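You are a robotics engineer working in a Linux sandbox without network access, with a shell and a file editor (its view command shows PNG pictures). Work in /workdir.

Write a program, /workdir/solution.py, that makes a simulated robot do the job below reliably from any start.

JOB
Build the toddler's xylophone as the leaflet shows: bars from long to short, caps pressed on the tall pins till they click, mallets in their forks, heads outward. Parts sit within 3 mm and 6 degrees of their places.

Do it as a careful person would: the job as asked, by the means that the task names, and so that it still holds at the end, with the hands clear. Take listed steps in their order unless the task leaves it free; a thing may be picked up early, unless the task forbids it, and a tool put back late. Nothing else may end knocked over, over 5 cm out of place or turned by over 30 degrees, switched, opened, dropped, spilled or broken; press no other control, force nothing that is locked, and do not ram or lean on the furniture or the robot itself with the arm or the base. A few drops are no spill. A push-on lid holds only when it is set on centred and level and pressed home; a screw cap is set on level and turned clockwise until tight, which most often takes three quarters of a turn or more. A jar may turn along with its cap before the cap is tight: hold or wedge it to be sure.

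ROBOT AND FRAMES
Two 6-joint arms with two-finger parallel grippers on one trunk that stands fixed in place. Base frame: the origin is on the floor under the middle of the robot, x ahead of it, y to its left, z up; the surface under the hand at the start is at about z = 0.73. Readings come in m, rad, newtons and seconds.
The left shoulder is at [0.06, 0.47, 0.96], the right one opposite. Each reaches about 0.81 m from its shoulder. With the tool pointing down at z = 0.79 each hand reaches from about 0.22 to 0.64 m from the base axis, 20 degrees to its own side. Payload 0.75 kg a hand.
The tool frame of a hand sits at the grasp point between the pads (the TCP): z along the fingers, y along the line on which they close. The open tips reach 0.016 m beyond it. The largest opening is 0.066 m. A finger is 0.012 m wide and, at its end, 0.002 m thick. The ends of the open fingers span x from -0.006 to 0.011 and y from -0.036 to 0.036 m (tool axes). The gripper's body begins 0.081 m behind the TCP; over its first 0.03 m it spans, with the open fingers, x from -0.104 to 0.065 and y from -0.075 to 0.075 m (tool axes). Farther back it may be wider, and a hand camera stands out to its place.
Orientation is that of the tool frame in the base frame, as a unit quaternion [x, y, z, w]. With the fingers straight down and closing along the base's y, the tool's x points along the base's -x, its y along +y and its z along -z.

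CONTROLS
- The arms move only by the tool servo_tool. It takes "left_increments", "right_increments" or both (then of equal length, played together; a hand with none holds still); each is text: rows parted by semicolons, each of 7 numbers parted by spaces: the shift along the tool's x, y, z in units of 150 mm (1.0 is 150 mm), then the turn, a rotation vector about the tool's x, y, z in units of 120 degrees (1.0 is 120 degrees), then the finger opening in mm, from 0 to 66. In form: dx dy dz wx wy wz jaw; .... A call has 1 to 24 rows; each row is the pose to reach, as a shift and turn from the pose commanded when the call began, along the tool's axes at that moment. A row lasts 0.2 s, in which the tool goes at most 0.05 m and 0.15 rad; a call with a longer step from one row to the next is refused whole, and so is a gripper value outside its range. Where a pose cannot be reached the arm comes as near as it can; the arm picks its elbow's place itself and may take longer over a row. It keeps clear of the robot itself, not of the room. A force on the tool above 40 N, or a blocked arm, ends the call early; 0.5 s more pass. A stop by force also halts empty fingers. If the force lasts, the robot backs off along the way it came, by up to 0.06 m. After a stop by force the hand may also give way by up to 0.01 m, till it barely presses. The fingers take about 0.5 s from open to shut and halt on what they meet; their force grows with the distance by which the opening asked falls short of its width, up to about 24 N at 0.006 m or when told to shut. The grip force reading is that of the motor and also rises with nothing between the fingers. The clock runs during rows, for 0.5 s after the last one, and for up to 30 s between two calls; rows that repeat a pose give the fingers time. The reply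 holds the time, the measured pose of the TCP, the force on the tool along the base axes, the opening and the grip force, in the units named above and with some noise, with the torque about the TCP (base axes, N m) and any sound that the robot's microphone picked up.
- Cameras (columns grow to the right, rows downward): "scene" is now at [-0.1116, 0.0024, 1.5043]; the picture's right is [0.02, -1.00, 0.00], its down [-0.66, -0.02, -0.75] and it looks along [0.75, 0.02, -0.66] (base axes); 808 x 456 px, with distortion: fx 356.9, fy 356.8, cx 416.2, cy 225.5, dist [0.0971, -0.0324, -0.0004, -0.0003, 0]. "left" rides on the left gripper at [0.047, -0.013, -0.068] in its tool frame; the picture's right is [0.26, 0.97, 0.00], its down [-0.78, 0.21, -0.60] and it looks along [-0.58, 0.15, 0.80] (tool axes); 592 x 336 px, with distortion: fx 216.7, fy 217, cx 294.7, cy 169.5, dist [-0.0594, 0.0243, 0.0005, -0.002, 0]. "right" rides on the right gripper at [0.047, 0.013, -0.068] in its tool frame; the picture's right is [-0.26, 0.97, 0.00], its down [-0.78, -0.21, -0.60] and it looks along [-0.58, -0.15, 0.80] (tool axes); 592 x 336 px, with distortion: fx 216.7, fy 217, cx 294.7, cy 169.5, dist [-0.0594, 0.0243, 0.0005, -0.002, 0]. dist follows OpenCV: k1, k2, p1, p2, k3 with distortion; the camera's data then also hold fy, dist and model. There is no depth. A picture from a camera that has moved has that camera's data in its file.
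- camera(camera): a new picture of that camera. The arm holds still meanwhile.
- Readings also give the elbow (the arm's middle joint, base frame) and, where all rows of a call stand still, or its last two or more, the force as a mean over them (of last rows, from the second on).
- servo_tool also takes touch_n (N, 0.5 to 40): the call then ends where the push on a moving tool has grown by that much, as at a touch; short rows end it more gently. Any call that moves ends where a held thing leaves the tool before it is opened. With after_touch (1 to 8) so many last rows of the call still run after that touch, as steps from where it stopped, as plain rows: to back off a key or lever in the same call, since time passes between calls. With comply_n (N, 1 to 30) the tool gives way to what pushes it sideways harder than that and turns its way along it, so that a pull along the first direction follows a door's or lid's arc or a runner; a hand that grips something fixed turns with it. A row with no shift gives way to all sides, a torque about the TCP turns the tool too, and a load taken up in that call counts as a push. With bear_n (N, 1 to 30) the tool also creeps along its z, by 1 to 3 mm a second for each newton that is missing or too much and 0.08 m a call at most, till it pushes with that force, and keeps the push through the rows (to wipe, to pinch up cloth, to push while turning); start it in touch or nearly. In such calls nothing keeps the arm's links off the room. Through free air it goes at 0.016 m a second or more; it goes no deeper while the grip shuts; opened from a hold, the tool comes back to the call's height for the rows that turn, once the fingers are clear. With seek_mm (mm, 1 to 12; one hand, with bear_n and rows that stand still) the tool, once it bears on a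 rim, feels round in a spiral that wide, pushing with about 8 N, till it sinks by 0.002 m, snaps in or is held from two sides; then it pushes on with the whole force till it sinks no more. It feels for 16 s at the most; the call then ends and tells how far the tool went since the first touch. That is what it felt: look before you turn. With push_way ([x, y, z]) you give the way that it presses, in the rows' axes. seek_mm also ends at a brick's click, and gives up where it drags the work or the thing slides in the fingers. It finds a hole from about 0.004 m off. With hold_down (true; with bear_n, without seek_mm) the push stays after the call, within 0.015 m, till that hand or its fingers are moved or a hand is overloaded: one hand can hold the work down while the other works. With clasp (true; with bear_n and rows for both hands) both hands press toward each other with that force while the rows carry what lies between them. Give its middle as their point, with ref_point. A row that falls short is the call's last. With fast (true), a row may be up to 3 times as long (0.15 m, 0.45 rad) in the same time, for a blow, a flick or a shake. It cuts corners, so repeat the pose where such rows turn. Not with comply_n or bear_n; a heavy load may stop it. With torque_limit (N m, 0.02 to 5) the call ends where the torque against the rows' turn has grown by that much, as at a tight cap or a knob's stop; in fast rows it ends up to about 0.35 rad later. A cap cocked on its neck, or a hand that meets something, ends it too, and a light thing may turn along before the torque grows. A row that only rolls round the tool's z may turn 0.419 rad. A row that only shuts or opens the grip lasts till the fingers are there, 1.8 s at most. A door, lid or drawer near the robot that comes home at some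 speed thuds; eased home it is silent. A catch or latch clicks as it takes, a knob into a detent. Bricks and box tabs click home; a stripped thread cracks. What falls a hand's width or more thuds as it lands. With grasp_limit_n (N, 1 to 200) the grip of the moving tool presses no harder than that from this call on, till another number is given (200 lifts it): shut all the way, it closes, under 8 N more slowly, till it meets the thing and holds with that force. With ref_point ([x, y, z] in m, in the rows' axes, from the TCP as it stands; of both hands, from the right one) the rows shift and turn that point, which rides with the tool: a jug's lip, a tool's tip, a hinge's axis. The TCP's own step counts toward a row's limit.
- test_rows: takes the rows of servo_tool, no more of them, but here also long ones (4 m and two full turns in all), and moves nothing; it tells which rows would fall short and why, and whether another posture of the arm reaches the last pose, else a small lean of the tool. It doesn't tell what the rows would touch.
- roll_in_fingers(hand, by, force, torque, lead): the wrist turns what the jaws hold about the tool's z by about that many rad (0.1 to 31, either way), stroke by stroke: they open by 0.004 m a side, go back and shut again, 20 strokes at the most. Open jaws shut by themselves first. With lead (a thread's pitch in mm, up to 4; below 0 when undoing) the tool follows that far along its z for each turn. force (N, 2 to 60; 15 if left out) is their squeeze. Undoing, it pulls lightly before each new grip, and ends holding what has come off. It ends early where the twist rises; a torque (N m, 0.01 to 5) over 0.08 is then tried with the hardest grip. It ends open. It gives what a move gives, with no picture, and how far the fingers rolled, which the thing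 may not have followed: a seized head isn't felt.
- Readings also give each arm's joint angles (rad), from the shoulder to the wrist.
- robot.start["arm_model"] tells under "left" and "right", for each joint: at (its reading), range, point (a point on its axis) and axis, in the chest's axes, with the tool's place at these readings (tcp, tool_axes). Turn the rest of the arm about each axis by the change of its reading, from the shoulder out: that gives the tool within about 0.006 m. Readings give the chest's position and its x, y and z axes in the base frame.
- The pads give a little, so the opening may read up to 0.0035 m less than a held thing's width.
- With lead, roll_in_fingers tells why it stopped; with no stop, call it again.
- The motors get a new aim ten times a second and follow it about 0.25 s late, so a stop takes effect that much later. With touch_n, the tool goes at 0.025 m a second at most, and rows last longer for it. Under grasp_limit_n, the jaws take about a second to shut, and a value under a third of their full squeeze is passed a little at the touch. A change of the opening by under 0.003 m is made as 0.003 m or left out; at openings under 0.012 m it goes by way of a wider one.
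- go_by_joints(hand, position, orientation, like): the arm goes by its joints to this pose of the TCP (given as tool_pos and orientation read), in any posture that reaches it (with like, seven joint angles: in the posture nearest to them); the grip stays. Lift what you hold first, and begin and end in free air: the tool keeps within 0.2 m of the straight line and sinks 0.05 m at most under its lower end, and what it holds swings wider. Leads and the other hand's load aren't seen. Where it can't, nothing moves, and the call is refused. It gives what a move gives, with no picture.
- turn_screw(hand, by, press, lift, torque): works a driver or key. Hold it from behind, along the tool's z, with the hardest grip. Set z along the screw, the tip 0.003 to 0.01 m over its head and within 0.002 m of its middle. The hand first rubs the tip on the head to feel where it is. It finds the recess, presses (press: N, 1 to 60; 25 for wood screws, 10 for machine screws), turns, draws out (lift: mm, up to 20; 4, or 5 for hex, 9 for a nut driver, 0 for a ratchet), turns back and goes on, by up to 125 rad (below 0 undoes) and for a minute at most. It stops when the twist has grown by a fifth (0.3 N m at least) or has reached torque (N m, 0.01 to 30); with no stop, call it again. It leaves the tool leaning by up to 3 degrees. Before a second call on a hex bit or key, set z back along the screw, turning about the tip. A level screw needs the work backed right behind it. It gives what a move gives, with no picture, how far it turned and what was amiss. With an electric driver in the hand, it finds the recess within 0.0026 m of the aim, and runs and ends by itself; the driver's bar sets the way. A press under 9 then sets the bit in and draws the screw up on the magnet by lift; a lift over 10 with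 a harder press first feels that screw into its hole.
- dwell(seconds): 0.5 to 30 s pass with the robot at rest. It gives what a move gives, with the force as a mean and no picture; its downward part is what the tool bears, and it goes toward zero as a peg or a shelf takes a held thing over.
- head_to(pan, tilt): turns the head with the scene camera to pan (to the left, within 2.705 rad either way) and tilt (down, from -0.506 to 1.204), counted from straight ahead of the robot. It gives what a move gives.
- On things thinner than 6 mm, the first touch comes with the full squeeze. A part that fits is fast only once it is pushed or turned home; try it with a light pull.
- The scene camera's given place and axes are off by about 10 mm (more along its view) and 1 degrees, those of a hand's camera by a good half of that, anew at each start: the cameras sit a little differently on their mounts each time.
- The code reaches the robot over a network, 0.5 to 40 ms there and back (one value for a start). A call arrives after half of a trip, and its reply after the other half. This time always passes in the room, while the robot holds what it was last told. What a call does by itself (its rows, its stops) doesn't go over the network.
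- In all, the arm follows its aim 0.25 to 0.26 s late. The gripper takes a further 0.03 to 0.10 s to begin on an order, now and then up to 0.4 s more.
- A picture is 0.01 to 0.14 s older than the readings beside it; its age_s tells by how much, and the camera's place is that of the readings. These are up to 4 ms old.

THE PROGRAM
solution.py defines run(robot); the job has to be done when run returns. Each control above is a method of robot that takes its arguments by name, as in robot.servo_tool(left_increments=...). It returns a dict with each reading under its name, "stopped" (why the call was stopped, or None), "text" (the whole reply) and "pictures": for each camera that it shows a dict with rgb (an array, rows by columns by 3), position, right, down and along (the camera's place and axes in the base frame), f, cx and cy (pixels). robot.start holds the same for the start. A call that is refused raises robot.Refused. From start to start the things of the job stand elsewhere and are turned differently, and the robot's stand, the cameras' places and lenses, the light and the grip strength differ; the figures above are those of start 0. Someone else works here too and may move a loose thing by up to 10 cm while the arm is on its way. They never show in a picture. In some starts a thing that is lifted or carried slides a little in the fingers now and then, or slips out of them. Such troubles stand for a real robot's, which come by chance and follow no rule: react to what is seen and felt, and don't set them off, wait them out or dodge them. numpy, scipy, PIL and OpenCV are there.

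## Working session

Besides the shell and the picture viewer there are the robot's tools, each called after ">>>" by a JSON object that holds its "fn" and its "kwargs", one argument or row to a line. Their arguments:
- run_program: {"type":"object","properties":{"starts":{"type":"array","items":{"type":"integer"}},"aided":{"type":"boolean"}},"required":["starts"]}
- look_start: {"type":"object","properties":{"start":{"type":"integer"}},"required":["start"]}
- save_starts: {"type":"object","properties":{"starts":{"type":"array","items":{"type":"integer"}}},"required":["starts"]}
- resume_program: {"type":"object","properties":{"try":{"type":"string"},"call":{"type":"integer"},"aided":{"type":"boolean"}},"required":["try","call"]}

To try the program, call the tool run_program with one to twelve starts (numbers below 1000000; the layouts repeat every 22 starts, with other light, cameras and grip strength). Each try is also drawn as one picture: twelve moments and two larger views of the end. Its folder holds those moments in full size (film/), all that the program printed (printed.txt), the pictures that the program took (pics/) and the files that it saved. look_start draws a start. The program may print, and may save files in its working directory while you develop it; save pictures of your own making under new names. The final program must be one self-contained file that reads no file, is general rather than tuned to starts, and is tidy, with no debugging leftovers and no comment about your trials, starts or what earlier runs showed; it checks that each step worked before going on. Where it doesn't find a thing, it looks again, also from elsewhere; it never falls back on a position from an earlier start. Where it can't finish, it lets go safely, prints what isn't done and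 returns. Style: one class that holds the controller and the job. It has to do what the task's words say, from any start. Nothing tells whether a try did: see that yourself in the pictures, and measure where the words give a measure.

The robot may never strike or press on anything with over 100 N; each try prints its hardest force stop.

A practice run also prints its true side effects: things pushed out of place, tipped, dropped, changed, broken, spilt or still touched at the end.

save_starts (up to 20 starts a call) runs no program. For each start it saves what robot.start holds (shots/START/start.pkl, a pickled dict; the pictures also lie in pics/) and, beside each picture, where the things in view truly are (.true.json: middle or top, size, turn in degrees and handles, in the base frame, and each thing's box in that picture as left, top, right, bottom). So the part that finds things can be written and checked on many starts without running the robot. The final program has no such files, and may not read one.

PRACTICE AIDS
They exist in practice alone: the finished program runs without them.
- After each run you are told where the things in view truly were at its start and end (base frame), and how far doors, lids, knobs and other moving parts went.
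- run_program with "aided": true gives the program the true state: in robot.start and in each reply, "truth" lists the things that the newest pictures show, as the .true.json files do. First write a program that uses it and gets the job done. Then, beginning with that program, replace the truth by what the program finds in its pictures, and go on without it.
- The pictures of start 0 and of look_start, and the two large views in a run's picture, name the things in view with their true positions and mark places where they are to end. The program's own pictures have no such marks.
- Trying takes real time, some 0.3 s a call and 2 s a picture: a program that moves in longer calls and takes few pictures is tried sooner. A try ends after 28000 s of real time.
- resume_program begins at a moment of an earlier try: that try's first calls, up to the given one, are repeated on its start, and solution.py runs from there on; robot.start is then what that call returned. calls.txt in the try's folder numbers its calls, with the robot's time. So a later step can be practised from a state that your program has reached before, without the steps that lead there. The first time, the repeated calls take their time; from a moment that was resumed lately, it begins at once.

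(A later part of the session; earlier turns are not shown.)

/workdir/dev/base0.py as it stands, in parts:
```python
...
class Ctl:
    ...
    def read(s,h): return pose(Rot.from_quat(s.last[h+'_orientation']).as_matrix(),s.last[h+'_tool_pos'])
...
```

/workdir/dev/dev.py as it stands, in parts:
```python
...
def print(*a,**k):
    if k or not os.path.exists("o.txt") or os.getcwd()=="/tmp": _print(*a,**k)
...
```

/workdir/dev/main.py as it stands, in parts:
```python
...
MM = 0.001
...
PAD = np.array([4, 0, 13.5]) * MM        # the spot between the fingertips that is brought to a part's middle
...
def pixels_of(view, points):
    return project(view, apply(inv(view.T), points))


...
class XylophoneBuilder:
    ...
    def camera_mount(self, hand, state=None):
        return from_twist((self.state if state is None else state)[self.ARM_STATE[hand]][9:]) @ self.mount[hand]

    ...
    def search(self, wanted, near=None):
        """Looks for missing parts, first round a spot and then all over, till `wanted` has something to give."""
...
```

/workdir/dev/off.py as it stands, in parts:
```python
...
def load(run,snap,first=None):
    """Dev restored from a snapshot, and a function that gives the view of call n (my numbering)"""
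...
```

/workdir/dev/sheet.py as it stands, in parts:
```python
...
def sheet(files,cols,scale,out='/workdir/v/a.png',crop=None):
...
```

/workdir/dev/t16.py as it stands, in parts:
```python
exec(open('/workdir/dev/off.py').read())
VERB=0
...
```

```bash
cd /workdir; cat src/h_run.py; echo ------; cat dev/dev.py; echo -----; cat dev/x9.py; echo ----; cat dev/x8.py; echo; cat dev/off.py; cat dev/tri.sh; cat dev/sheet.py
```

```text
    # ------------------------------------------------------------ the job

    def part_for(self, place):
        """The loose part for a place: of like parts, the leftmost, as the places are filled from the left."""
        def loose():
            return [part for part in self.parts if part.T is not None and part.kind == place.kind and part.index in (None, place.index)]

        self.search(loose, self.last_seen)
        if not loose():
            raise Setback(f"{place.name} can't be found")
        return max(loose(), key=lambda part: part.T[1, 3])

    def look_closer(self, place):
        """Verifies a place from right above it."""
        hand, T = self.overlook(self.where(place.part)[:3, 3], np.random.uniform(-0.8, 0.8), 0.12)
        self.make_room(hand)
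        self.jaw[hand] = 66 * MM
        view = self.look_from(hand, T)
        if not self.sight_frame(view):
            view = self.find_frame(hand)
        return self.verify(view, place)

    def mend(self, place):
        """Takes a second look at a part that doesn't seem to be home, and presses it home or counts it as loose."""
        part, seen = place.part, self.look_closer(place)
        capped = part.kind == "bar" and any(other.kind == "cap" and other.index == place.index and other.part for other in self.places)
        if place.done or capped:
            return
        if part.kind == "cap" and seen is not None and length((seen - self.where(part))[:2, 3]) < 2.5 * MM:
            return self.press_home(place)
        self.last_seen = self.where(part)[:3, 3]
        part.T, part.seat, place.part = seen, None, None

    def recover(self):
        """Gets the hands off what they may touch, and sees what they still hold."""
        for hand in HANDS:
            self.mishaps.append(self.tool(hand))
            with suppress(Setback):
                if self.held[hand]:
                    self.held[hand].failures += 1
                    self.check_grip(hand)
                if self.tool(hand)[2, 3] < 0.08:
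                    self.rise(hand, 0.03)

    def empty_hands(self):
        """Puts down what the hands hold."""
        for hand in HANDS:
            for _ in range(3):
                if self.held[hand]:
                    self.held[hand].failures = PATIENCE
                    try:
                        self.put_aside(hand, self.any_rest(hand))
                    except Setback:
                        self.recover()
            if self.held[hand]:
                with suppress(Setback):
                    self.let_go(hand)

    def fill(self, place):
        """Works at a place step by step, each step from the state that the last one left."""
        self.mishaps = []
        for _ in range(30):
            hand = next((hand for hand in HANDS if self.held[hand]), None)
            try:
                if hand:
                    self.deliver(hand, place)
                elif place.part:
                    self.mend(place)
                else:
                    self.pick(self.part_for(place), place)
            except (Setback, ValueError) as setback:
                print(f"{place.name}: {setback}")
                self.recover()
            if place.done:
                return
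        self.empty_hands()

    def review(self):
        """Looks the xylophone over, each half with the nearer hand's camera, and closer at what seems amiss."""
        for hand in HANDS:
            self.jaw[hand] = 66 * MM
            view = self.find_frame(hand)
            done = [place for place in self.places if place.done and SIDE[hand] * place.seat[1, 3] > 0]
            for place in done:
                self.verify(view, place)
            for place in done:
                if not place.done:
                    self.look_closer(place)

    def build(self):
        self.survey()
        due = []
        for kind in ("bar", "cap", "mallet"):
            due += [place for place in self.places if place.kind == kind]
            for _ in range(3):
                for place in due:
                    if not place.done and (place.kind != "cap" or self.places[place.index].done):
                        self.fill(place)
                with suppress(Setback):
                    self.review()
                if all(place.done for place in due):
                    break

    def run(self):
        try:
            self.build()
        except Setback as setback:
            print(f"Giving up: {setback}")
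        finally:
            self.empty_hands()
            for hand in HANDS:
                with suppress(Setback):
                    self.park(hand)
        undone = [place.name for place in self.places if not place.done]
        print("Not done: " + ", ".join(undone) if undone else "The xylophone is built.")


def run(robot):
    XylophoneBuilder(robot).run()
------


import pickle, time, os, traceback, sys
_print=print
def print(*a,**k):
    if k or not os.path.exists("o.txt") or os.getcwd()=="/tmp": _print(*a,**k)
np.set_printoptions(linewidth=200,suppress=True,precision=1)
def show(T): x=to_twist(T); return np.r_[x[:3]*1000,np.degrees(x[3:])]
def pose_text(T):
    z=T[:3,2]; return '%s az %.0f tilt %.0f xz %.2f'%(T[:3,3]*1000,np.degrees(np.arctan2(z[1],z[0])),np.degrees(np.arccos(-z[2])),T[2,0])
def draw(v,outs,k=2,boxes=()):
    im=cv2.resize(np.uint8(np.clip(v.image[:,:,::-1],0,255)),None,fx=k,fy=k,interpolation=cv2.INTER_CUBIC)
    c,_=cv2.findContours(cv2.resize(v.free,None,fx=k,fy=k,interpolation=0),cv2.RETR_LIST,cv2.CHAIN_APPROX_NONE); cv2.drawContours(im,c,-1,(255,0,255),1)
    for o,T in outs:
        r,p,n=traced(v,o,T,boxes)
        for u in p[in_sight(v,p)]: cv2.circle(im,tuple(np.int32(np.round(((u+.5)*k-.5)*16))),16,(0,255,0),-1,cv2.LINE_AA,4)
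    return im
class Dev(XylophoneBuilder):
    def __init__(s,r):
        s.log=[]; s.out=open('o.txt','w'); s.n=0; s.t0=time.time(); os.makedirs('d',exist_ok=True); super().__init__(r)
    def say(s,*a): print(s.n,'%.0f'%s.reading['clock'],*a,file=s.out); s.out.flush()
    def call(s,c,**k):
        t=time.time(); r=super().call(c,**k); s.n+=1
        s.log.append((c,k,{a:b for a,b in r.items() if a!='pictures'},{h:s.command[h].copy() for h in HANDS},time.time()-t))
        if r.get('stopped') or 'out of reach' in r['text']: s.say('STOPPED',c,r['stopped'],[x for x in r['text'].split('\n') if 'reach' in x])
        for key in r:
            if not(key.startswith(('left','right','chest','head')) or key.startswith('stop') or key in('text','clock','pictures','taken','truth')): s.say('KEY',key,r[key])
        return r
    def look(s,h):
        v=super().look(h); v.n=s.n; v.truth=getattr(s,'truth',None); return v
    def pic(s,tag,v,outs,boxes=()):
        cv2.imwrite('d/%03d_%s.jpg'%(v.n,tag),draw(v,outs,2,boxes))
    def note(s,what,*a):
        if what=='frame':
            v,f=a; s.say('  frame',v.n,'%.2f %d'%(f.share,f.count),s.state[30:]*[1e3,1e3,57.3],'corr',(apply(s.correction[v.hand],v.T[:3,3]-.1*EZ)-v.T[:3,3]+.1*EZ)*1000,'sd',np.sqrt(np.diag(f.covariance))[:3]*1000)
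            if s.parts[0].seat is not None or any(s.held.values()): s.pic('frame',v,[(partial(frame_outline,[p.part for p in s.places if p.done]),s.frame())],s.blockers())
        elif what=='found': p,f=a; s.say('found',p.name,show(f.T),'%.2f %d'%(f.share,f.count))
        elif what=='route': p,r,T=a; s.say('route',p.name,r.hand,'final' if r.final else 'rest '+str(show(r.T)),'cost %.2f'%r.cost,pose_text(T),'lee %.2f'%leeway(s.joints_for(r.hand,T)))
        elif what=='check':
            v,p,f,b=a; s.say('  check',p.name,f and '%s d %s %.2f %d'%(show(f.T),(f.T-b)[:3,3]*1000,f.share,f.count)); s.pic('check',v,[(p.outline,f.T if f else b)])
        elif what=='gripped': h,p,short,off=a; s.say('  gripped w %.1f short %.1f'%(s.reading[h+'_grip_width']*1000,short*1000),off*1000)
        elif what=='held': v,p,f=a; s.say('  held d',(f.T-p.in_hand)[:3,3]*1000,np.degrees(Rotation.from_matrix(f.T[:3,:3]@p.in_hand[:3,:3].T).as_rotvec()),'%.2f %d'%(f.share,f.count)); s.pic('held',v,[(p.outline,f.T)])
        elif what=='shove': p,h,T,w,e=a; s.say('SHOVE',p.name,h,show(p.T),pose_text(T),'way',w*1000,'end',show(e))
        elif what=='lined': s.say('  lined',(a[0]*1000).ravel(),'%.1f'%np.degrees(a[1]))
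        elif what=='verify': v,p,f,m=a; s.say('  verify',p.name,(m*1000).ravel(),'%.2f %d'%(f.share,f.count)); s.pic('verify',v,[(p.outline,f.T)])
        else: s.say(what,*a)
    def snapshot(s,name):
        d={k:v for k,v in vars(s).items() if k not in('robot','out','log','reading','t0')}; K=('outline','grips','costs'); o=[[getattr(p,k) for k in K] for p in s.parts]
        for p in s.parts: p.outline=p.grips=p.costs=None
        os.makedirs('s',exist_ok=True); pickle.dump(d,open('s/%s_%d.pkl'%(name,s.n),'wb'))
        for p,f in zip(s.parts,o): p.outline,p.grips,p.costs=f
    def fill(s,place):
        s.snapshot('fill'); super().fill(place); s.say('DONE' if place.done else 'FAILED',place.name)
        s.fails=getattr(s,'fails',0)+(not place.done)
        if s.fails>=getattr(s,'most',2): raise ZeroDivisionError
    def recover(s):
        s.say('SETBACK',sys.exc_info()[1] if isinstance(sys.exc_info()[1],Setback) else 'EXC '+traceback.format_exc()); super().recover(); s.snapshot('setback')
    def review(s): s.say('REVIEW'); super().review(); s.say('undone',[p.name for p in s.places if p.part and not p.done])
    def restore(s,path):
        d=pickle.load(open(path,'rb')); fresh=s.parts; vars(s).update(d)
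        for p,f in zip(s.parts,fresh):
            for k,v in vars(f).items():
                if k in('tumbles','outline','grips','costs','symmetries','rests','marks','boxes') or not hasattr(p,k): setattr(p,k,v)
        for p,f in zip(s.places,new_places()):
            for k,v in vars(f).items():
                if k=='seat' or not hasattr(p,k): setattr(p,k,v)
    def save(s): pickle.dump(s.log,open('log.pkl','wb')); s.say('real %.0f s, in calls %.0f s'%(time.time()-s.t0,sum(l[4] for l in s.log)))
-----
def run(robot):
    s=Dev(robot)
    try: s.run()
    except ZeroDivisionError: pass
    except Exception: s.say('EXC',traceback.format_exc()); _print('EXC')
    finally: s.save(); _print('undone',sum(not p.done for p in s.places))
----
def run(robot):
    s=Dev(robot)
    try:
        s.restore('/workdir/runs/014_start0/cap_362.pkl')
        for place in s.places[8:]:
            if place.name=='the left mallet': s.snapshot('caps')
            s.fill(place); s.say('DONE' if place.done else 'FAILED',place.name)
            if not place.done: break
        s.review(); s.say([p.name for p in s.places if not p.done])
        for h in HANDS: s.park(h)
    finally: s.save()

exec(open('/workdir/dev/main.py').read())
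exec(open('/workdir/dev/dev.py').read())
import sys,glob,json
sys.path.insert(0,'/workdir/dev'); from sheet import sheet
def replay(run,cls=XylophoneBuilder):
    L=pickle.load(open(run+'/log.pkl','rb')); s=cls(SimpleNamespace(start=L[0][2])); V=[]
    for i,l in enumerate(L):
        if 'left_tool_pos' in l[2]: s.reading=l[2]
        if l[0]=='camera' and l[1]['camera']!='scene':
            s.robot.camera=lambda camera:l[2]; v=s.look(l[1]['camera']); v.n=i+1; V.append(v)
    return s,V
from PIL import Image
def load(run,snap,first=None):
    """Dev restored from a snapshot, and a function that gives the view of call n (my numbering)"""
    L=pickle.load(open(run+'/log.pkl','rb')); snap=os.path.abspath(snap); run=os.path.abspath(run); cwd=os.getcwd(); os.chdir('/tmp')
    s=Dev(SimpleNamespace(start=[x[2] for x in L if 'left_tool_pos' in x[2]][-1])); s.restore(snap); os.chdir(cwd)
    last=int([l for l in open(run+'/o.txt')][-1].split()[0]); n0=last-len(L)
    cams=[n0+i+1 for i,l in enumerate(L) if l[0]=='camera']
    files=sorted(glob.glob(run+'/pics/*.png'),key=lambda f:int(os.path.basename(f).split('_')[0]))[-len(cams):]
    def view(n):
        l=L[n-n0-1]; f=files[cams.index(n)]; h=l[1]['camera']; assert h in f
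        p=json.load(open(f[:-3]+'json')); p['rgb']=np.array(Image.open(f))[...,:3]
        s.reading=[x[2] for x in L[:n-n0] if 'left_tool_pos' in x[2]][-1]; s.robot.camera=lambda camera:{**l[2],'pictures':{h:p}}; s.robot.Refused=ValueError
        v=s.look(h); v.n=n; return v
    s.L=L; s.n0=n0; s.cams=cams
    return s,view
#!/bin/bash
for d in runs/$1_start*; do echo "== $d $(grep -c DONE $d/o.txt) done, $(grep -c 'heard.*snap' $d/o.txt) snaps, $(tail -1 $d/printed.txt), $(tail -1 $d/o.txt)"; grep "SETBACK\|FAILED\|STOPPED\|undone\|EXC\|thud\|pop\|SHOVE" $d/o.txt | grep -v "undone \[\]" | cut -c1-${2:-150}; done
import sys,cv2,numpy as np
def sheet(files,cols,scale,out='/workdir/v/a.png',crop=None):
    ims=[]
    for f in files:
        im=cv2.imread(f) if isinstance(f,str) else f
        if crop: im=im[crop[1]:crop[3],crop[0]:crop[2]]
        im=cv2.resize(im,None,fx=scale,fy=scale,interpolation=cv2.INTER_CUBIC if scale>=1 else cv2.INTER_AREA)
        if isinstance(f,str): cv2.putText(im,f.split('/')[-1][:-4],(4,14),0,0.45,(0,255,255),1)
        ims.append(im)
    h=max(i.shape[0] for i in ims);w=max(i.shape[1] for i in ims)
    S=np.zeros((h*((len(ims)+cols-1)//cols),w*cols,3),np.uint8)
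    for k,im in enumerate(ims): S[k//cols*h:k//cols*h+im.shape[0],k%cols*w:k%cols*w+im.shape[1]]=im
    cv2.imwrite(out,S)
if __name__=='__main__': sheet(sys.argv[3:],int(sys.argv[1]),float(sys.argv[2]))
```

```bash
cd /workdir; cp -r src src_v23; for s in 36 37 40; do echo "=== $s"; grep -n "SETBACK" runs/023_start$s/o.txt | head -12 | cut -c1-140; done; awk '$1>=490 && $1<=545' runs/023_start36/o.txt | cut -c1-170
```

```text
=== 36
305:451 826 SETBACK the cap isn't as it was
405:605 1074 SETBACK the cap isn't as it was
409:609 1079 SETBACK the cap isn't as it was
425:651 1177 SETBACK the cap isn't as it was
429:655 1182 SETBACK the cap isn't as it was
436:668 1219 SETBACK the cap isn't as it was
449:702 1298 SETBACK the cap isn't as it was
463:731 1362 SETBACK the cap isn't as it was
474:753 1408 SETBACK the fingers don't get down round the cap
478:762 1420 SETBACK the fingers don't get down round the cap
485:775 1438 SETBACK the cap has shifted in the fingers
488:777 1443 SETBACK a move was cut short: stopped in row 14 (right hand): the held thing left the tool; the commanded pose is now the measu
=== 37
308:425 714 SETBACK the cap isn't as it was
311:428 720 SETBACK the cap isn't as it was
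324:456 771 SETBACK the cap has shifted in the fingers
371:514 865 SETBACK a move was cut short: stopped in row 7 (right hand): the held thing left the tool; the commanded pose is now the measure
426:612 1042 SETBACK the cap isn't as it was
463:682 1186 SETBACK the cap isn't as it was
481:723 1270 SETBACK the cap isn't in the grip
491:744 1321 SETBACK the cap isn't as it was
504:774 1389 SETBACK the cap isn't as it was
513:789 1417 SETBACK the cap isn't as it was
523:808 1456 SETBACK the cap isn't as it was
539:843 1517 SETBACK the pink bar's cap can't be found
=== 40
292:435 752 SETBACK the cap has shifted in the fingers
301:452 782 SETBACK the cap has shifted in the fingers
307:461 802 SETBACK the cap isn't as it was
317:487 852 SETBACK the cap isn't as it was
321:493 859 SETBACK the cap isn't as it was
407:627 1092 SETBACK the cap isn't as it was
444:695 1208 SETBACK the cap isn't as it was
446:698 1214 SETBACK the cap isn't as it was
464:738 1296 SETBACK the purple bar's cap can't be found
468:744 1312 SETBACK the cap isn't as it was
470:746 1314 SETBACK the cap isn't as it was
475:752 1323 SETBACK the cap isn't as it was
490 892 entered [-0.2 -0.3  3.5]
492 894 press 12 [2.0, 1.2, 13.5] 1.8890980553916275
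493 896 press 18 [1.2, 1.0, 18.1] 1.9915344266963273
494 897 KEY heard snap
494 897 press 24 [6.1, 4.6, 19.9] 2.9687578813542213
498 901   frame 498 0.86 288 [515.3 -35.2   0.2] corr [0.  0.  0.1] sd [0.1 0.  0.1]
498 901   verify cap [0.2 0.  0.1] 1.00 47
498 901 DONE the blue bar's cap
498 901 route cap right final cost 0.06 [ 511.5 -304.1   17.5] az -45 tilt 25 xz 0.42 lee 0.49
500 907   check cap [ 520.1 -310.8    7.    -0.     0.    -0. ] d [ 2.  -0.1  0. ] 1.00 58
504 913   check cap [ 520.1 -310.9    7.    -0.    -0.    -0. ] d [-0.  -0.2  0. ] 1.00 54
506 916   gripped w 14.7 short -1.2 [-0.6  0.   1.3]
507 918 route cap right final cost 0.69 [ 571.9 -145.    62.1] az 0 tilt 25 xz 0.42 lee 0.34
509 920   held d [-0.6  0.2  0.9] [ 0.3 -0.4  0.1] 1.00 25
509 920   frame 509 0.90 285 [515.2 -35.3   0.2] corr [-0.  -0.   0.2] sd [0.1 0.1 0.1]
514 930   held d [-2.2 -0.8  4.4] [-0.2 -0.5 -0.1] 0.86 24
514 930   frame 514 0.87 251 [515.3 -35.4   0.2] corr [-0.1  0.1  0.1] sd [0.1 0.1 0.1]
514 930   lined [0.1 0.6 5.4] 0.5
517 935   held d [-0.9 -0.6  1.4] [-0.5  1.3 -0.3] 0.96 25
517 935   frame 517 0.87 259 [515.3 -35.5   0.3] corr [-0.   0.   0.1] sd [0.1 0.1 0.1]
517 935   lined [0.2 0.7 9.7] 1.5
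524 949   held d [-0.5 -0.2  0.8] [-0.6  0.7 -0.3] 0.93 25
524 949   frame 524 0.90 285 [515.3 -35.5   0.3] corr [ 0.  -0.   0.3] sd [0.1 0.1 0.1]
524 949   lined [-0.7  0.5  9.9] 0.9
531 964   held d [-0.2 -0.3  0.2] [-0.7  0.7 -0.3] 0.86 24
531 964   frame 531 0.88 282 [515.3 -35.4   0.2] corr [ 0.  -0.   0.2] sd [0.1 0.1 0.1]
531 964   lined [0.1 0.4 9. ] 1.1
532 965 entered [0.2 0.3 5.6]
534 968 press 12 [-1.2, 0.5, 12.4] 2.6852422925027137
535 969 press 18 [1.7, 3.9, 19.0] 2.8574296449393746
536 970 press 24 [1.4, 2.8, 21.2] 3.6517358270425766
537 972 press 30 [5.5, 5.7, 22.4] 12.1061579317409
541 976   frame 541 0.89 301 [515.1 -35.3   0.3] corr [ 0.  -0.   0.3] sd [0.1 0.1 0.1]
541 976   verify cap [0.6 3.4 0.4] 0.35 18
544 983   frame 544 0.86 448 [515.1 -35.2   0.3] corr [ 0.  -0.1  0.1] sd [0.1 0.1 0.1]
544 983   verify cap [0.6 3.8 0. ] 0.17 10
544 983 route cap right rest [280.   0.  -2.   0.   0. -60.] cost 2.29 [ 350.  -327.1    6.8] az -158 tilt 40 xz 0.64 lee 0.40
```

```bash
cd /workdir; ls runs/023_start36/d | awk -F_ '$1>=504 && $1<=545'; cd runs/023_start36/d; python3 ../../../dev/sheet.py 3 0.55 509_held.jpg 514_held.jpg 517_held.jpg 531_held.jpg 541_verify.jpg 544_verify.jpg
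```

```text
504_check.jpg
509_frame.jpg
509_held.jpg
514_frame.jpg
514_held.jpg
517_frame.jpg
517_held.jpg
524_frame.jpg
524_held.jpg
531_frame.jpg
531_held.jpg
541_frame.jpg
541_verify.jpg
544_frame.jpg
544_verify.jpg
```

View /workdir/v/a.png

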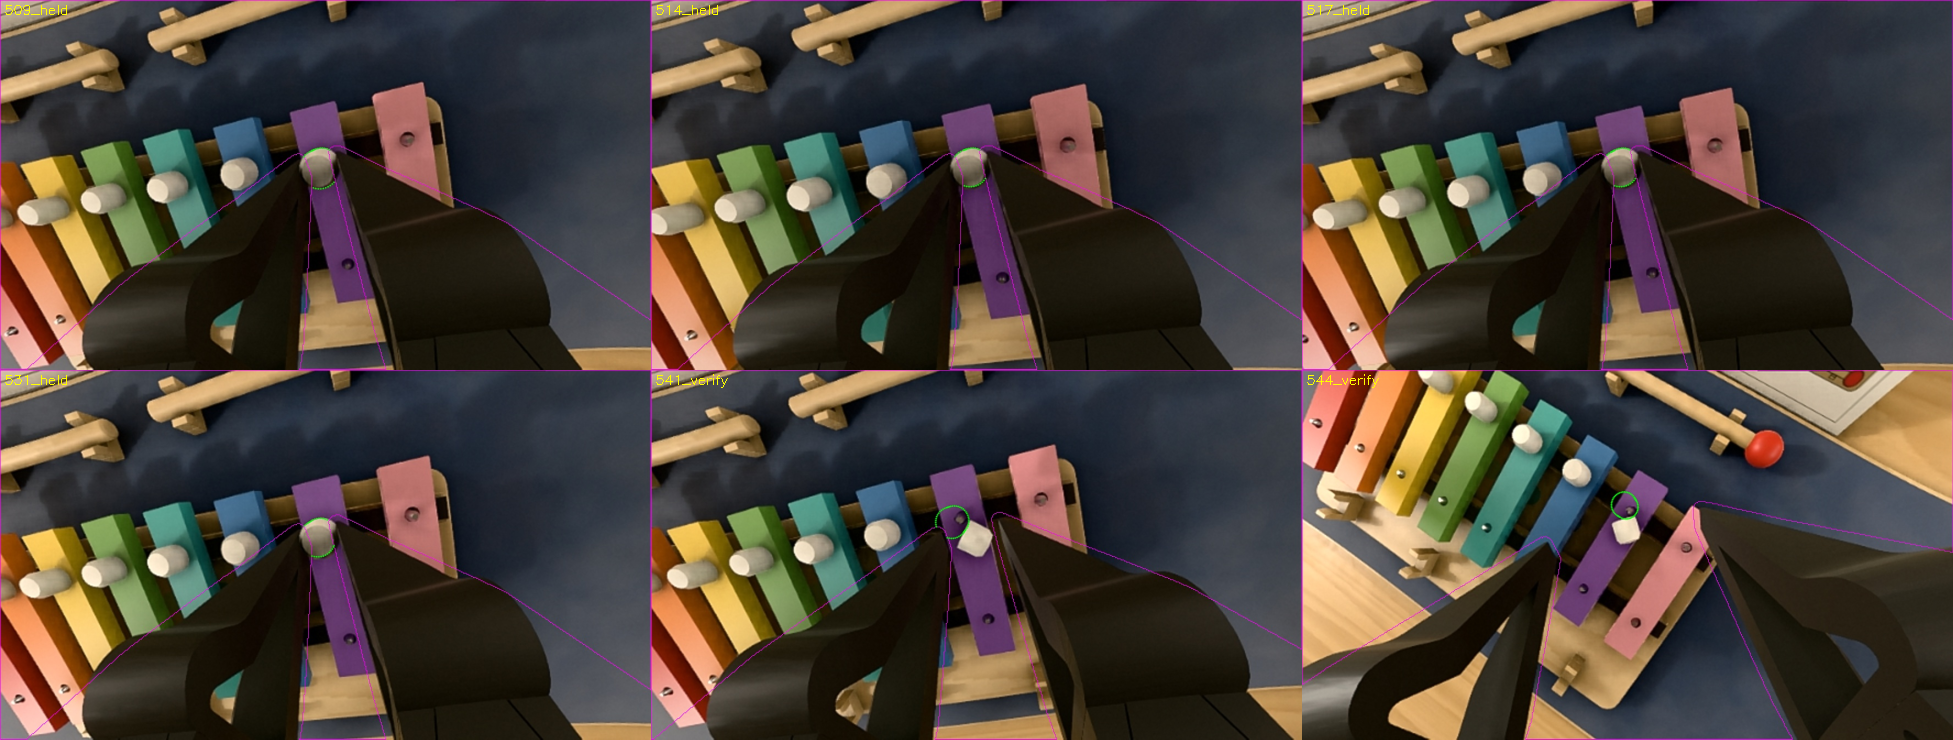

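```bash
cd /workdir; cat > dev/t30.py <<'E'
exec(open('/workdir/dev/off.py').read())
run='runs/023_start'+sys.argv[1]; snap=sorted(glob.glob(run+'/s/fill_*'))[0]
s,view=load(run,snap)
ims=[]
for n in map(int,sys.argv[2:]):
    v=view(n); own=SimpleNamespace(**{**vars(v),'T':s.camera_mount(v.hand)})
    c=pixels_of(own,PAD[None])[0].round().astype(int)
    im=np.uint8(np.clip(v.image[c[1]-36:c[1]+36,c[0]-36:c[0]+36,::-1]*1.3,0,255))
    im=cv2.resize(im,None,fx=6,fy=6,interpolation=cv2.INTER_CUBIC); cv2.putText(im,'%d w%.1f'%(n,v.jaw*1000),(4,14),0,0.5,(0,255,255),1); ims.append(im)
sheet(ims,4,1)
E
python3 dev/t30.py 36 489 509 514 517 524 531 2>&1 | tail -3; grep "held d" runs/023_start36/o.txt | awk '$1>=470 && $1<=545'
```

```text
486 885   held d [-0.2  0.4 -0.6] [-0.1  0.2 -0.1] 1.00 26
489 890   held d [-0. -0.  0.] [-0.1  0.1 -0. ] 1.00 26
509 920   held d [-0.6  0.2  0.9] [ 0.3 -0.4  0.1] 1.00 25
514 930   held d [-2.2 -0.8  4.4] [-0.2 -0.5 -0.1] 0.86 24
517 935   held d [-0.9 -0.6  1.4] [-0.5  1.3 -0.3] 0.96 25
524 949   held d [-0.5 -0.2  0.8] [-0.6  0.7 -0.3] 0.93 25
531 964   held d [-0.2 -0.3  0.2] [-0.7  0.7 -0.3] 0.86 24
```

View /workdir/v/a.png

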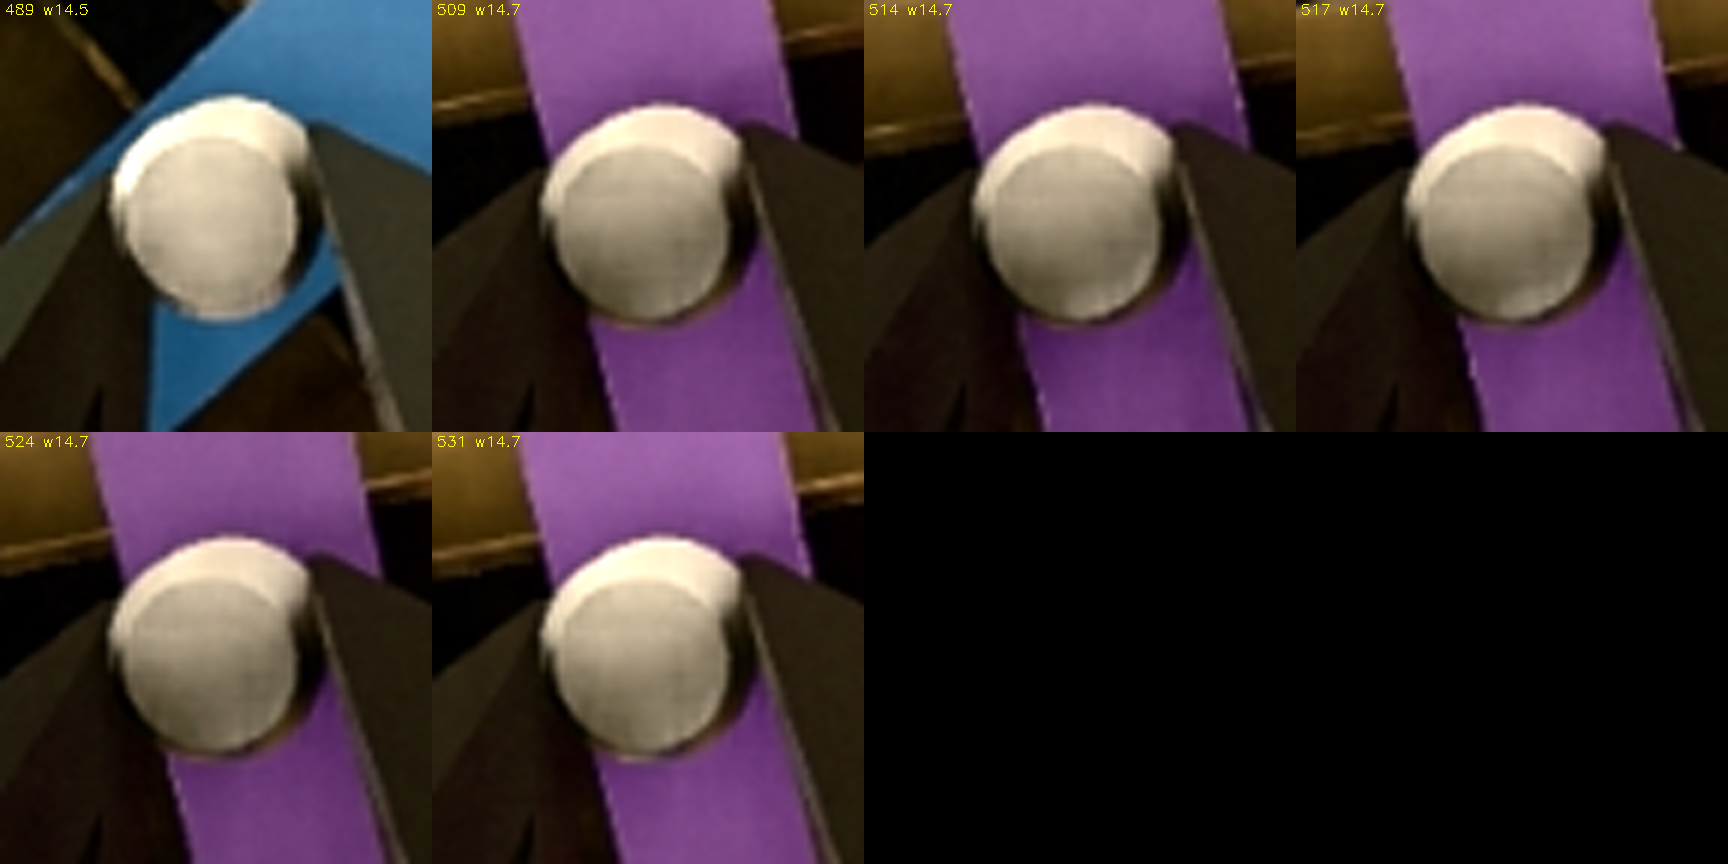

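```bash
cd /workdir; awk '$1>=524 && $1<=600' runs/023_start37/o.txt | grep -v "frame\|route" | cut -c1-150 | head -40; echo; awk '$1>=520 && $1<=605' runs/023_start40/o.txt | grep -v "frame\|route"| cut -c1-150
```

```text
525 883   gripped w 15.0 short 0.5 [ 0.3 -0.  -0.3]
529 892   held d [1.2 0.5 0.2] [-0.2  2.3 -0.1] 0.89 39
534 902   held d [-3.9 -1.8  9.6] [0.3 5.7 0.2] 1.00 36
534 902   lined [-0.   3.5  2.1] 5.9
540 914   held d [-2.3 -0.1  3. ] [0.2 1.4 0.1] 0.93 28
540 914   lined [ 0.1 -0.4  8.7] 1.5
541 916 entered [ 0.4 -0.7  2.7]
542 917 press 12 [-1.1, 0.9, 11.0] 5.657635983632628
543 918 press 18 [-2.1, -1.1, 17.9] 14.4952080104285
547 923   verify cap [1.8 1.9 0.1] 0.14 8
550 930   verify cap [4.1 0.9 0.2] 0.21 12
553 937   check cap [ 611.7 -466.9   -2.    -4.7 -179.9    0. ] d [1.9 1.6 0. ] 1.00 54
558 945   check cap [ 611.7 -466.9   -2.    -9.4 -179.6    0. ] d [0. 0. 0.] 1.00 58
560 948   gripped w 14.7 short 0.5 [-0.1  0.  -0.5]
563 954   held d [-0.3  0.4  0.3] [ 0.  -2.9  0. ] 0.89 25
571 969   check cap [ 419.1 -335.1    8.    89.4  -53.7   89.3] d [-1.9  4.5  0. ] 0.95 55
574 973   check cap [ 418.9 -334.6    8.    89.6  -53.4   89.6] d [-0.2  0.5 -0. ] 0.91 53
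576 976   gripped w 14.6 short -0.2 [ 1.3 -0.  -0.8]
579 982   held d [ 0.5  0.3 -0.1] [-0.1  0.8 -0.1] 0.80 33
583 989   held d [-0.1  0.   0. ] [-0.2  0.1 -0.2] 0.83 34
583 989   lined [ 0.   0.5 11.2] 0.4
584 991 entered [0.  0.3 3.6]
586 994 press 12 [4.2, 3.3, 11.0] 2.6334520703049575
587 995 press 18 [2.3, 2.9, 18.6] 2.724383602798419
588 996 KEY heard snap
588 996 press 24 [3.7, 3.2, 22.5] 3.422445123474886
592 1001   verify cap [0.6 0.2 1.5] 1.00 58
592 1001 DONE the blue bar's cap

520 900   check cap [ 666.4 -380.     7.    -0.    -0.    -0. ] d [-0.1  0.7  0. ] 1.00 58
525 908   check cap [ 666.  -380.2    7.    -0.1   -0.    -0. ] d [-0.3 -0.2  0. ] 1.00 58
527 912   gripped w 14.6 short -1.2 [-0.4  0.   0.9]
531 921   held d [-1.5 -0.6 10.1] [0.4 3.9 0.2] 1.00 30
537 933   held d [-0.4 -0.2  1.1] [-0.5  3.7 -0.2] 1.00 31
537 933   lined [ 0.6  0.6 10.2] 3.8
542 943   held d [-0.5 -0.2  0.9] [-0.6  1.4 -0.3] 1.00 32
542 943   lined [-0.6 -0.  11.4] 1.6
543 945 entered [-1.2 -0.5  1.7]
544 946 press 12 [2.8, 3.2, 12.2] 5.577089496955296
545 947 press 18 [-2.2, -1.3, 16.8] 17.047186287056025
549 951   verify cap [0.3 2.9 0.3] 0.22 13
552 958   verify cap [1.6 3.  0.1] 0.38 22
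554 960   check cap [ 588.4 -446.1    7.     0.     0.     0. ] d [0.8 0.7 0. ] 1.00 58
559 969   check cap [ 587.9 -446.     7.    -0.     0.     0. ] d [-0.4  0.1  0. ] 1.00 58
561 972   gripped w 15.0 short -0.7 [0.1 0.  1. ]
565 981   held d [ 0.2  0.3 -0.1] [ 0.1 -0.4  0.1] 0.84 36
572 995   held d [ 0.  0. -0.] [0.1 0.1 0.1] 0.90 38
572 995   lined [-0.3  0.9 11. ] 0.3
577 1005   held d [-3.5 -1.2  9.4] [0.4 3.1 0.3] 1.00 30
577 1005   lined [-0.6  2.4 -1.3] 3.1
580 1010   held d [-0.5  0.1  0.7] [-0. -1. -0.] 1.00 25
580 1010   lined [ 0.2 -0.6  9.7] 1.0
581 1012 entered [-0.2 -1.7  3.1]
583 1014 press 12 [-0.5, 0.2, 9.4] 5.46497143642196
584 1015 press 18 [2.2, 0.6, 15.4] 15.365361929519878
588 1019   verify cap [3.4 1.5 0.1] 0.36 21
591 1026   verify cap [3.  2.8 0.2] 0.27 15
593 1028   check cap [ 656.3 -469.     7.    -0.     0.    -0. ] d [1.1 0.2 0. ] 1.00 58
597 1035   check cap [ 656.  -469.1    7.    -0.    -0.     0. ] d [-0.3 -0.1 -0. ] 1.00 58
599 1038   gripped w 14.9 short -0.7 [-1.2  0.   0.3]
603 1048   held d [ 0.   0.3 -0.4] [ 0.1 -0.1  0. ] 0.84 37
```

```bash
cd /workdir; python3 dev/t30.py 37 529 534 540 >/dev/null; cp v/a.png v/b1.png; python3 dev/t30.py 40 531 537 572 577; cp v/a.png v/b2.png; python3 - <<'E'
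import cv2,numpy as np
a=cv2.imread('/workdir/v/b1.png');b=cv2.imread('/workdir/v/b2.png');cv2.imwrite('/workdir/v/a.png',np.vstack([a,b]))
E
```

```text
(no output)
```

View /workdir/v/a.png

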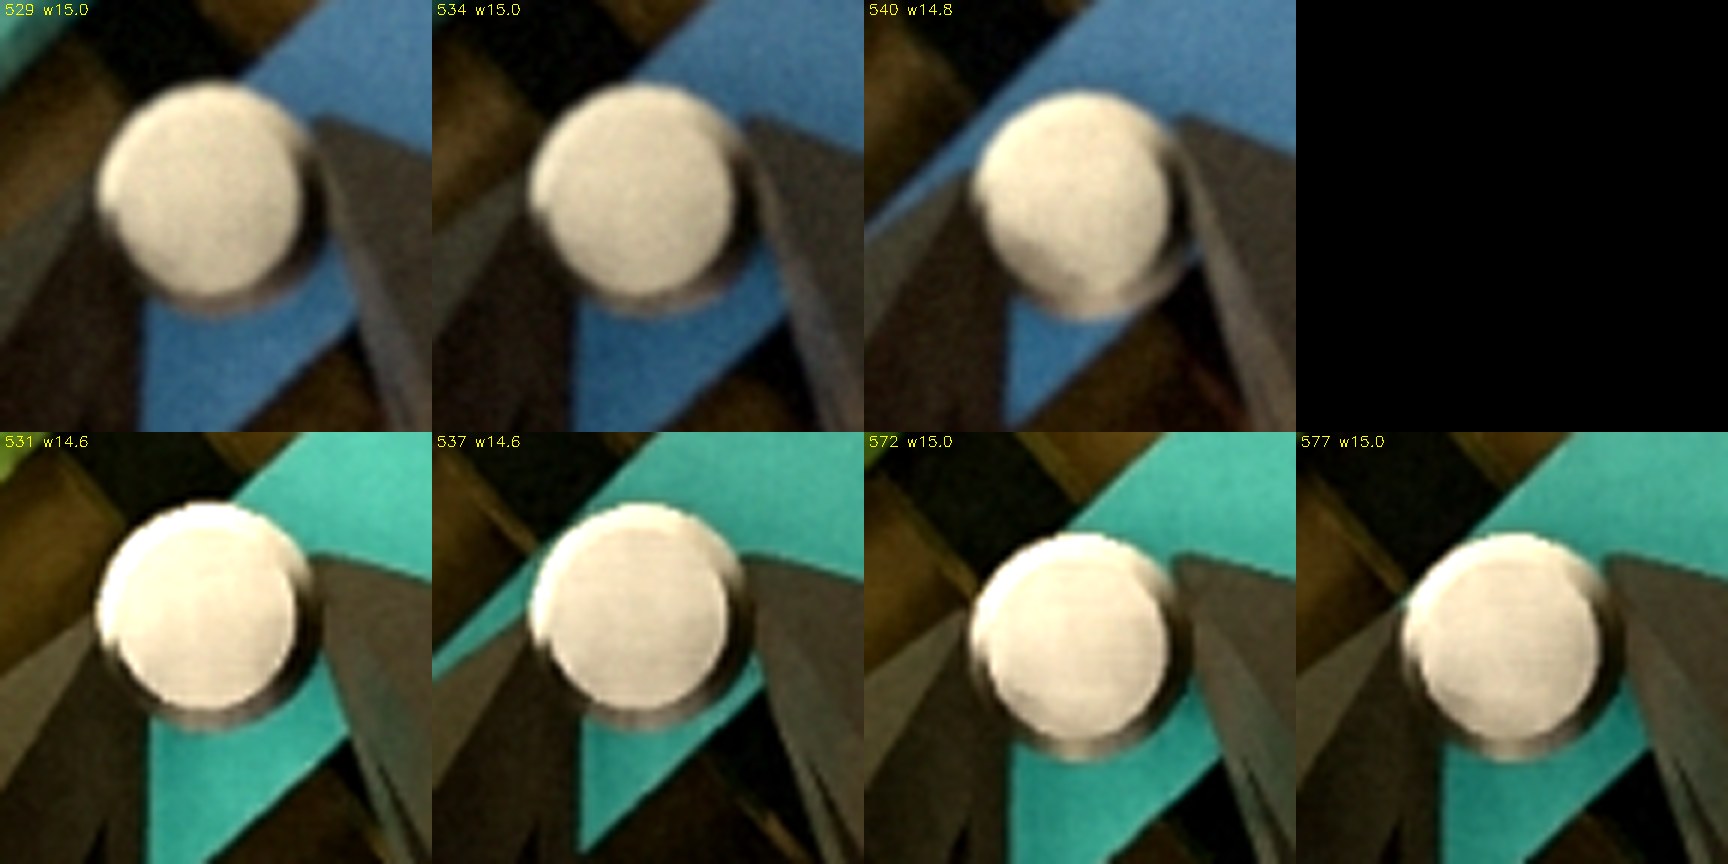

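```bash
cd /workdir; cat > dev/t31.py <<'E'
import re,glob,numpy as np
np.set_printoptions(precision=1,suppress=True,linewidth=200)
for f in sorted(glob.glob('/workdir/runs/02[1-3]_*/o.txt')):
    part=None;k=0
    for l in open(f):
        m=re.match(r'(\d+) \d+ route (\w+ bar|cap|mallet)',l)
        if m: part=m.group(2)
        if 'gripped' in l: k=0
        m=re.match(r'(\d+) \d+\s+held d \[(.*?)\] \[(.*?)\] (\S+) (\S+)',l)
        if m:
            d=np.array(m.group(2).split(),float);r=np.array(m.group(3).split(),float);k+=1
            if (np.linalg.norm(d)>(2.0 if k>1 else 3.5) or np.linalg.norm(r)>5): print(f.split('/')[-2],m.group(1),part,k,d,r,m.group(4),m.group(5))
E
python3 dev/t31.py | cut -c1-130
```

```text
021_start11 232 blue bar 1 [1.3 0.2 3.6] [-0.3  1.4 -0.1] 0.91 96
021_start11 503 cap 1 [-0.4  0.1  1.6] [-1.6 -5.3 -1.1] 0.80 33
021_start12 577 mallet 1 [-1.2 -0.3  3.3] [ 0.2 -1.4 -0.1] 0.88 56
021_start2 286 pink bar 3 [-0.6 -0.1  2.3] [-0.1  0.9 -0.1] 0.89 96
021_start2 439 cap 1 [-1.  -0.   2.6] [0.6 7.7 0.5] 0.96 26
021_start2 604 mallet 1 [-1.6 -0.1  3.2] [ 0.1 -1.7 -0.8] 0.89 73
021_start4 122 yellow bar 1 [ 2.9 -0.3  2.5] [ 0.8  1.  -1.2] 0.94 90
023_start22 270 blue bar 2 [-0.7  0.   2.4] [0.3 1.9 0.1] 0.96 96
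023_start25 245 purple bar 1 [3.7 0.6 2.7] [-1.5  0.6  0.8] 0.94 104
023_start25 474 cap 1 [-0.1  0.7 -1.5] [-0.5 -7.  -0.3] 0.74 29
023_start25 482 cap 3 [ 0.2 -0.2  0.1] [-0.1  5.5 -0.1] 0.82 33
023_start25 539 cap 1 [-1.7  0.6  3.3] [0.1 0.  0. ] 1.00 30
023_start31 139 green bar 1 [-2.7 -0.5  2.6] [ 0.7 -0.  -0.2] 0.85 78
023_start31 553 cap 1 [-1.6  0.1  3.4] [-0.5  1.  -0.4] 0.80 33
023_start31 580 cap 1 [-1.9 -0.4  4.7] [-0.3  1.7 -0.1] 0.82 33
023_start31 646 mallet 4 [ 0.2 -0.  -0.3] [-0.4  5.5 -0.3] 0.89 58
023_start31 736 mallet 6 [  2.6  -1.2 -13.5] [-0.1 28.3  1. ] 0.67 32
023_start31 739 mallet 7 [ 0.6  1.8 -3.1] [ 0.4 -2.8  1.7] 0.62 29
023_start31 749 mallet 11 [ 0.3  1.2 -3.2] [ 0.  -0.7 -0.2] 0.55 23
023_start32 151 yellow bar 2 [-1.6 -0.   2.1] [ 0.1 -2.  -0.2] 0.91 98
023_start32 270 blue bar 3 [-0.8 -0.   2.2] [-0.  1. -0.] 0.97 108
023_start32 821 mallet 1 [-3.5 -0.4  8.8] [ 0.   5.6 -0.1] 0.67 49
023_start32 833 mallet 4 [-1.3 -0.1  2.6] [-0.1  1.5  0.2] 0.86 66
023_start32 885 mallet 2 [ 3.1 -0.2 -4.2] [ 0.5  2.9 -0.7] 0.77 61
023_start32 897 mallet 6 [ 2.   0.  -3.4] [ 0.2 -0.7 -0.4] 0.55 42
023_start32 907 mallet 8 [  1.7   2.3 -14.2] [ 0.5 -1.4 -0.9] 0.32 21
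023_start32 910 mallet 9 [1.1 2.2 0.5] [-1.2 -1.2  2.3] 0.80 59
023_start32 914 mallet 10 [ 2.3 -2.2 -4.8] [ 1.4 -3.  -2.2] 0.42 29
023_start32 937 mallet 2 [ 1.  -0.1 -3.9] [ 0.   0.1 -0.3] 0.87 54
023_start32 941 mallet 3 [-1.8  0.4 -1.5] [-0.  -3.5  0.1] 0.83 53
023_start32 1059 mallet 6 [ 3.5  1.  -1.2] [ 0.1  1.5 -0.2] 0.70 48
023_start35 77 red bar 2 [-1.2  0.   2.1] [0.5 0.8 0.3] 0.88 95
023_start35 288 blue bar 1 [-3.2  0.5  6.9] [-0.3  2.1 -0.1] 0.99 101
023_start35 376 pink bar 1 [-0.8  0.4  3.8] [0.2 1.5 0. ] 1.00 101
023_start35 388 pink bar 3 [-0.7 -0.   1.9] [-0.1  0.7  0.1] 0.98 100
023_start36 69 red bar 1 [-1.3 -0.5  5.2] [-0.   1.4 -0.1] 0.98 114
023_start36 308 pink bar 1 [-9.7  0.3 -5.8] [ 0.6  5.  -0.2] 1.00 108
023_start36 514 cap 2 [-2.2 -0.8  4.4] [-0.2 -0.5 -0.1] 0.86 24
023_start36 775 cap 1 [ 5.3 -0.2 -3. ] [ 0.  -3.4  0. ] 0.61 17
023_start37 50 red bar 1 [-1.2  0.4  3.4] [ 0.   0.5 -0.5] 0.97 109
023_start37 70 red bar 2 [-1.4 -0.1  2.6] [0.6 0.7 0.3] 0.96 111
023_start37 196 teal bar 3 [-1.2 -0.2  1.7] [ 1.1 -4.6 -0.2] 0.92 87
023_start37 442 cap 1 [ 3.6  0.3 -5. ] [-0.3 -1.6  1.7] 1.00 41
023_start37 456 cap 1 [-5.1 -1.1 11.1] [  0.4 -11.5   0.5] 1.00 28
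023_start37 534 cap 2 [-3.9 -1.8  9.6] [0.3 5.7 0.2] 1.00 36
023_start37 540 cap 3 [-2.3 -0.1  3. ] [0.2 1.4 0.1] 0.93 28
023_start37 1014 cap 2 [-0.6  1.8 17.3] [ 0.6 26.3 -0.6] 0.70 32
023_start37 1017 cap 3 [ 0.6 -0.7 -4.1] [-0.5  2.   0.7] 0.59 26
023_start37 1087 cap 1 [-5.5 -1.4 11.5] [  0.1 -23.    0.1] 0.90 27
023_start37 1100 cap 3 [-1.  -0.   2.5] [-0.   2.6 -0.1] 0.83 24
023_start37 1179 cap 2 [-0.6 -0.1  2.2] [ 0.5 -0.1  0.2] 0.85 35
023_start38 445 cap 1 [ 0.7 -0.1  1.9] [0.3 9.1 0.2] 0.83 40
023_start38 906 mallet 4 [ 1.2 -0.2 -2. ] [-0.2  0.1  0.3] 0.88 35
023_start40 100 orange bar 1 [-2.6 -0.7  6.2] [1.3 0.5 0.6] 0.99 114
023_start40 435 cap 1 [-3.5 -0.6 10. ] [ -0.2 -22.   -0.2] 0.93 27
023_start40 437 cap 2 [-2.3 -0.5  3. ] [-0.4  4.  -0.8] 0.86 25
023_start40 452 cap 1 [-5.1 -1.3 16. ] [-0.8 16.7 -0.5] 1.00 32
023_start40 531 cap 1 [-1.5 -0.6 10.1] [0.4 3.9 0.2] 1.00 30
023_start40 577 cap 3 [-3.5 -1.2  9.4] [0.4 3.1 0.3] 1.00 30
```

```bash
cd /workdir; cat > dev/t32.py <<'E'
exec(open('/workdir/dev/off.py').read())
import re
from multiprocessing import Pool
def one(run):
    s,view=load(run,sorted(glob.glob(run+'/s/fill_*'))[0]); out=[]; cur=None; part=None
    for l in open(run+'/o.txt'):
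        n=int(l.split()[0]) if l[0].isdigit() else 0
        m=re.match(r'\d+ \d+ route (\w+ bar|cap|mallet) (\w+) (\w+).*tilt (\d+) xz (\S+)',l)
        if m:
            part=m.group(1)
            if cur is not None and 'tilt' not in cur:
                if m.group(3)=='final': cur['tilt']=np.arcsin(float(m.group(5))); cur['hand']=m.group(2)
                else: cur=None
        m=re.search(r'gripped.*\[(.*)\]',l)
        if m:
            cur=dict(run=run,n=n,off=np.array(m.group(1).split(),float)*MM,views=[],d=[],snap=False) if part=='cap' else None
            if cur: out.append(cur)
        if cur is not None and 'held d' in l and 'tilt' in cur:
            v=view(n); v.T=s.camera_mount(v.hand); v.image=np.float16(v.image); cur['views'].append(v); cur['d'].append(l.strip())
        if cur is not None and 'snap' in l: cur['snap']=True
        if 'verify' in l or 'SETBACK' in l: cur=None
    return [c for c in out if c['views']]
runs=sorted(glob.glob('/workdir/runs/02[13]_*'))
with Pool(4) as p: D=sum(p.map(one,runs),[])
pickle.dump(D,open('/workdir/dev/heldcaps.pkl','wb')); print(len(D),sum(len(c['views']) for c in D))
E
nproc; df -h /workdir | tail -1; time python3 dev/t32.py
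```

```text
2
/dev/vda        252G  4.5G   77G   6% /
160 402
real	0m10.435s
user	0m15.670s
sys	0m3.283s
```

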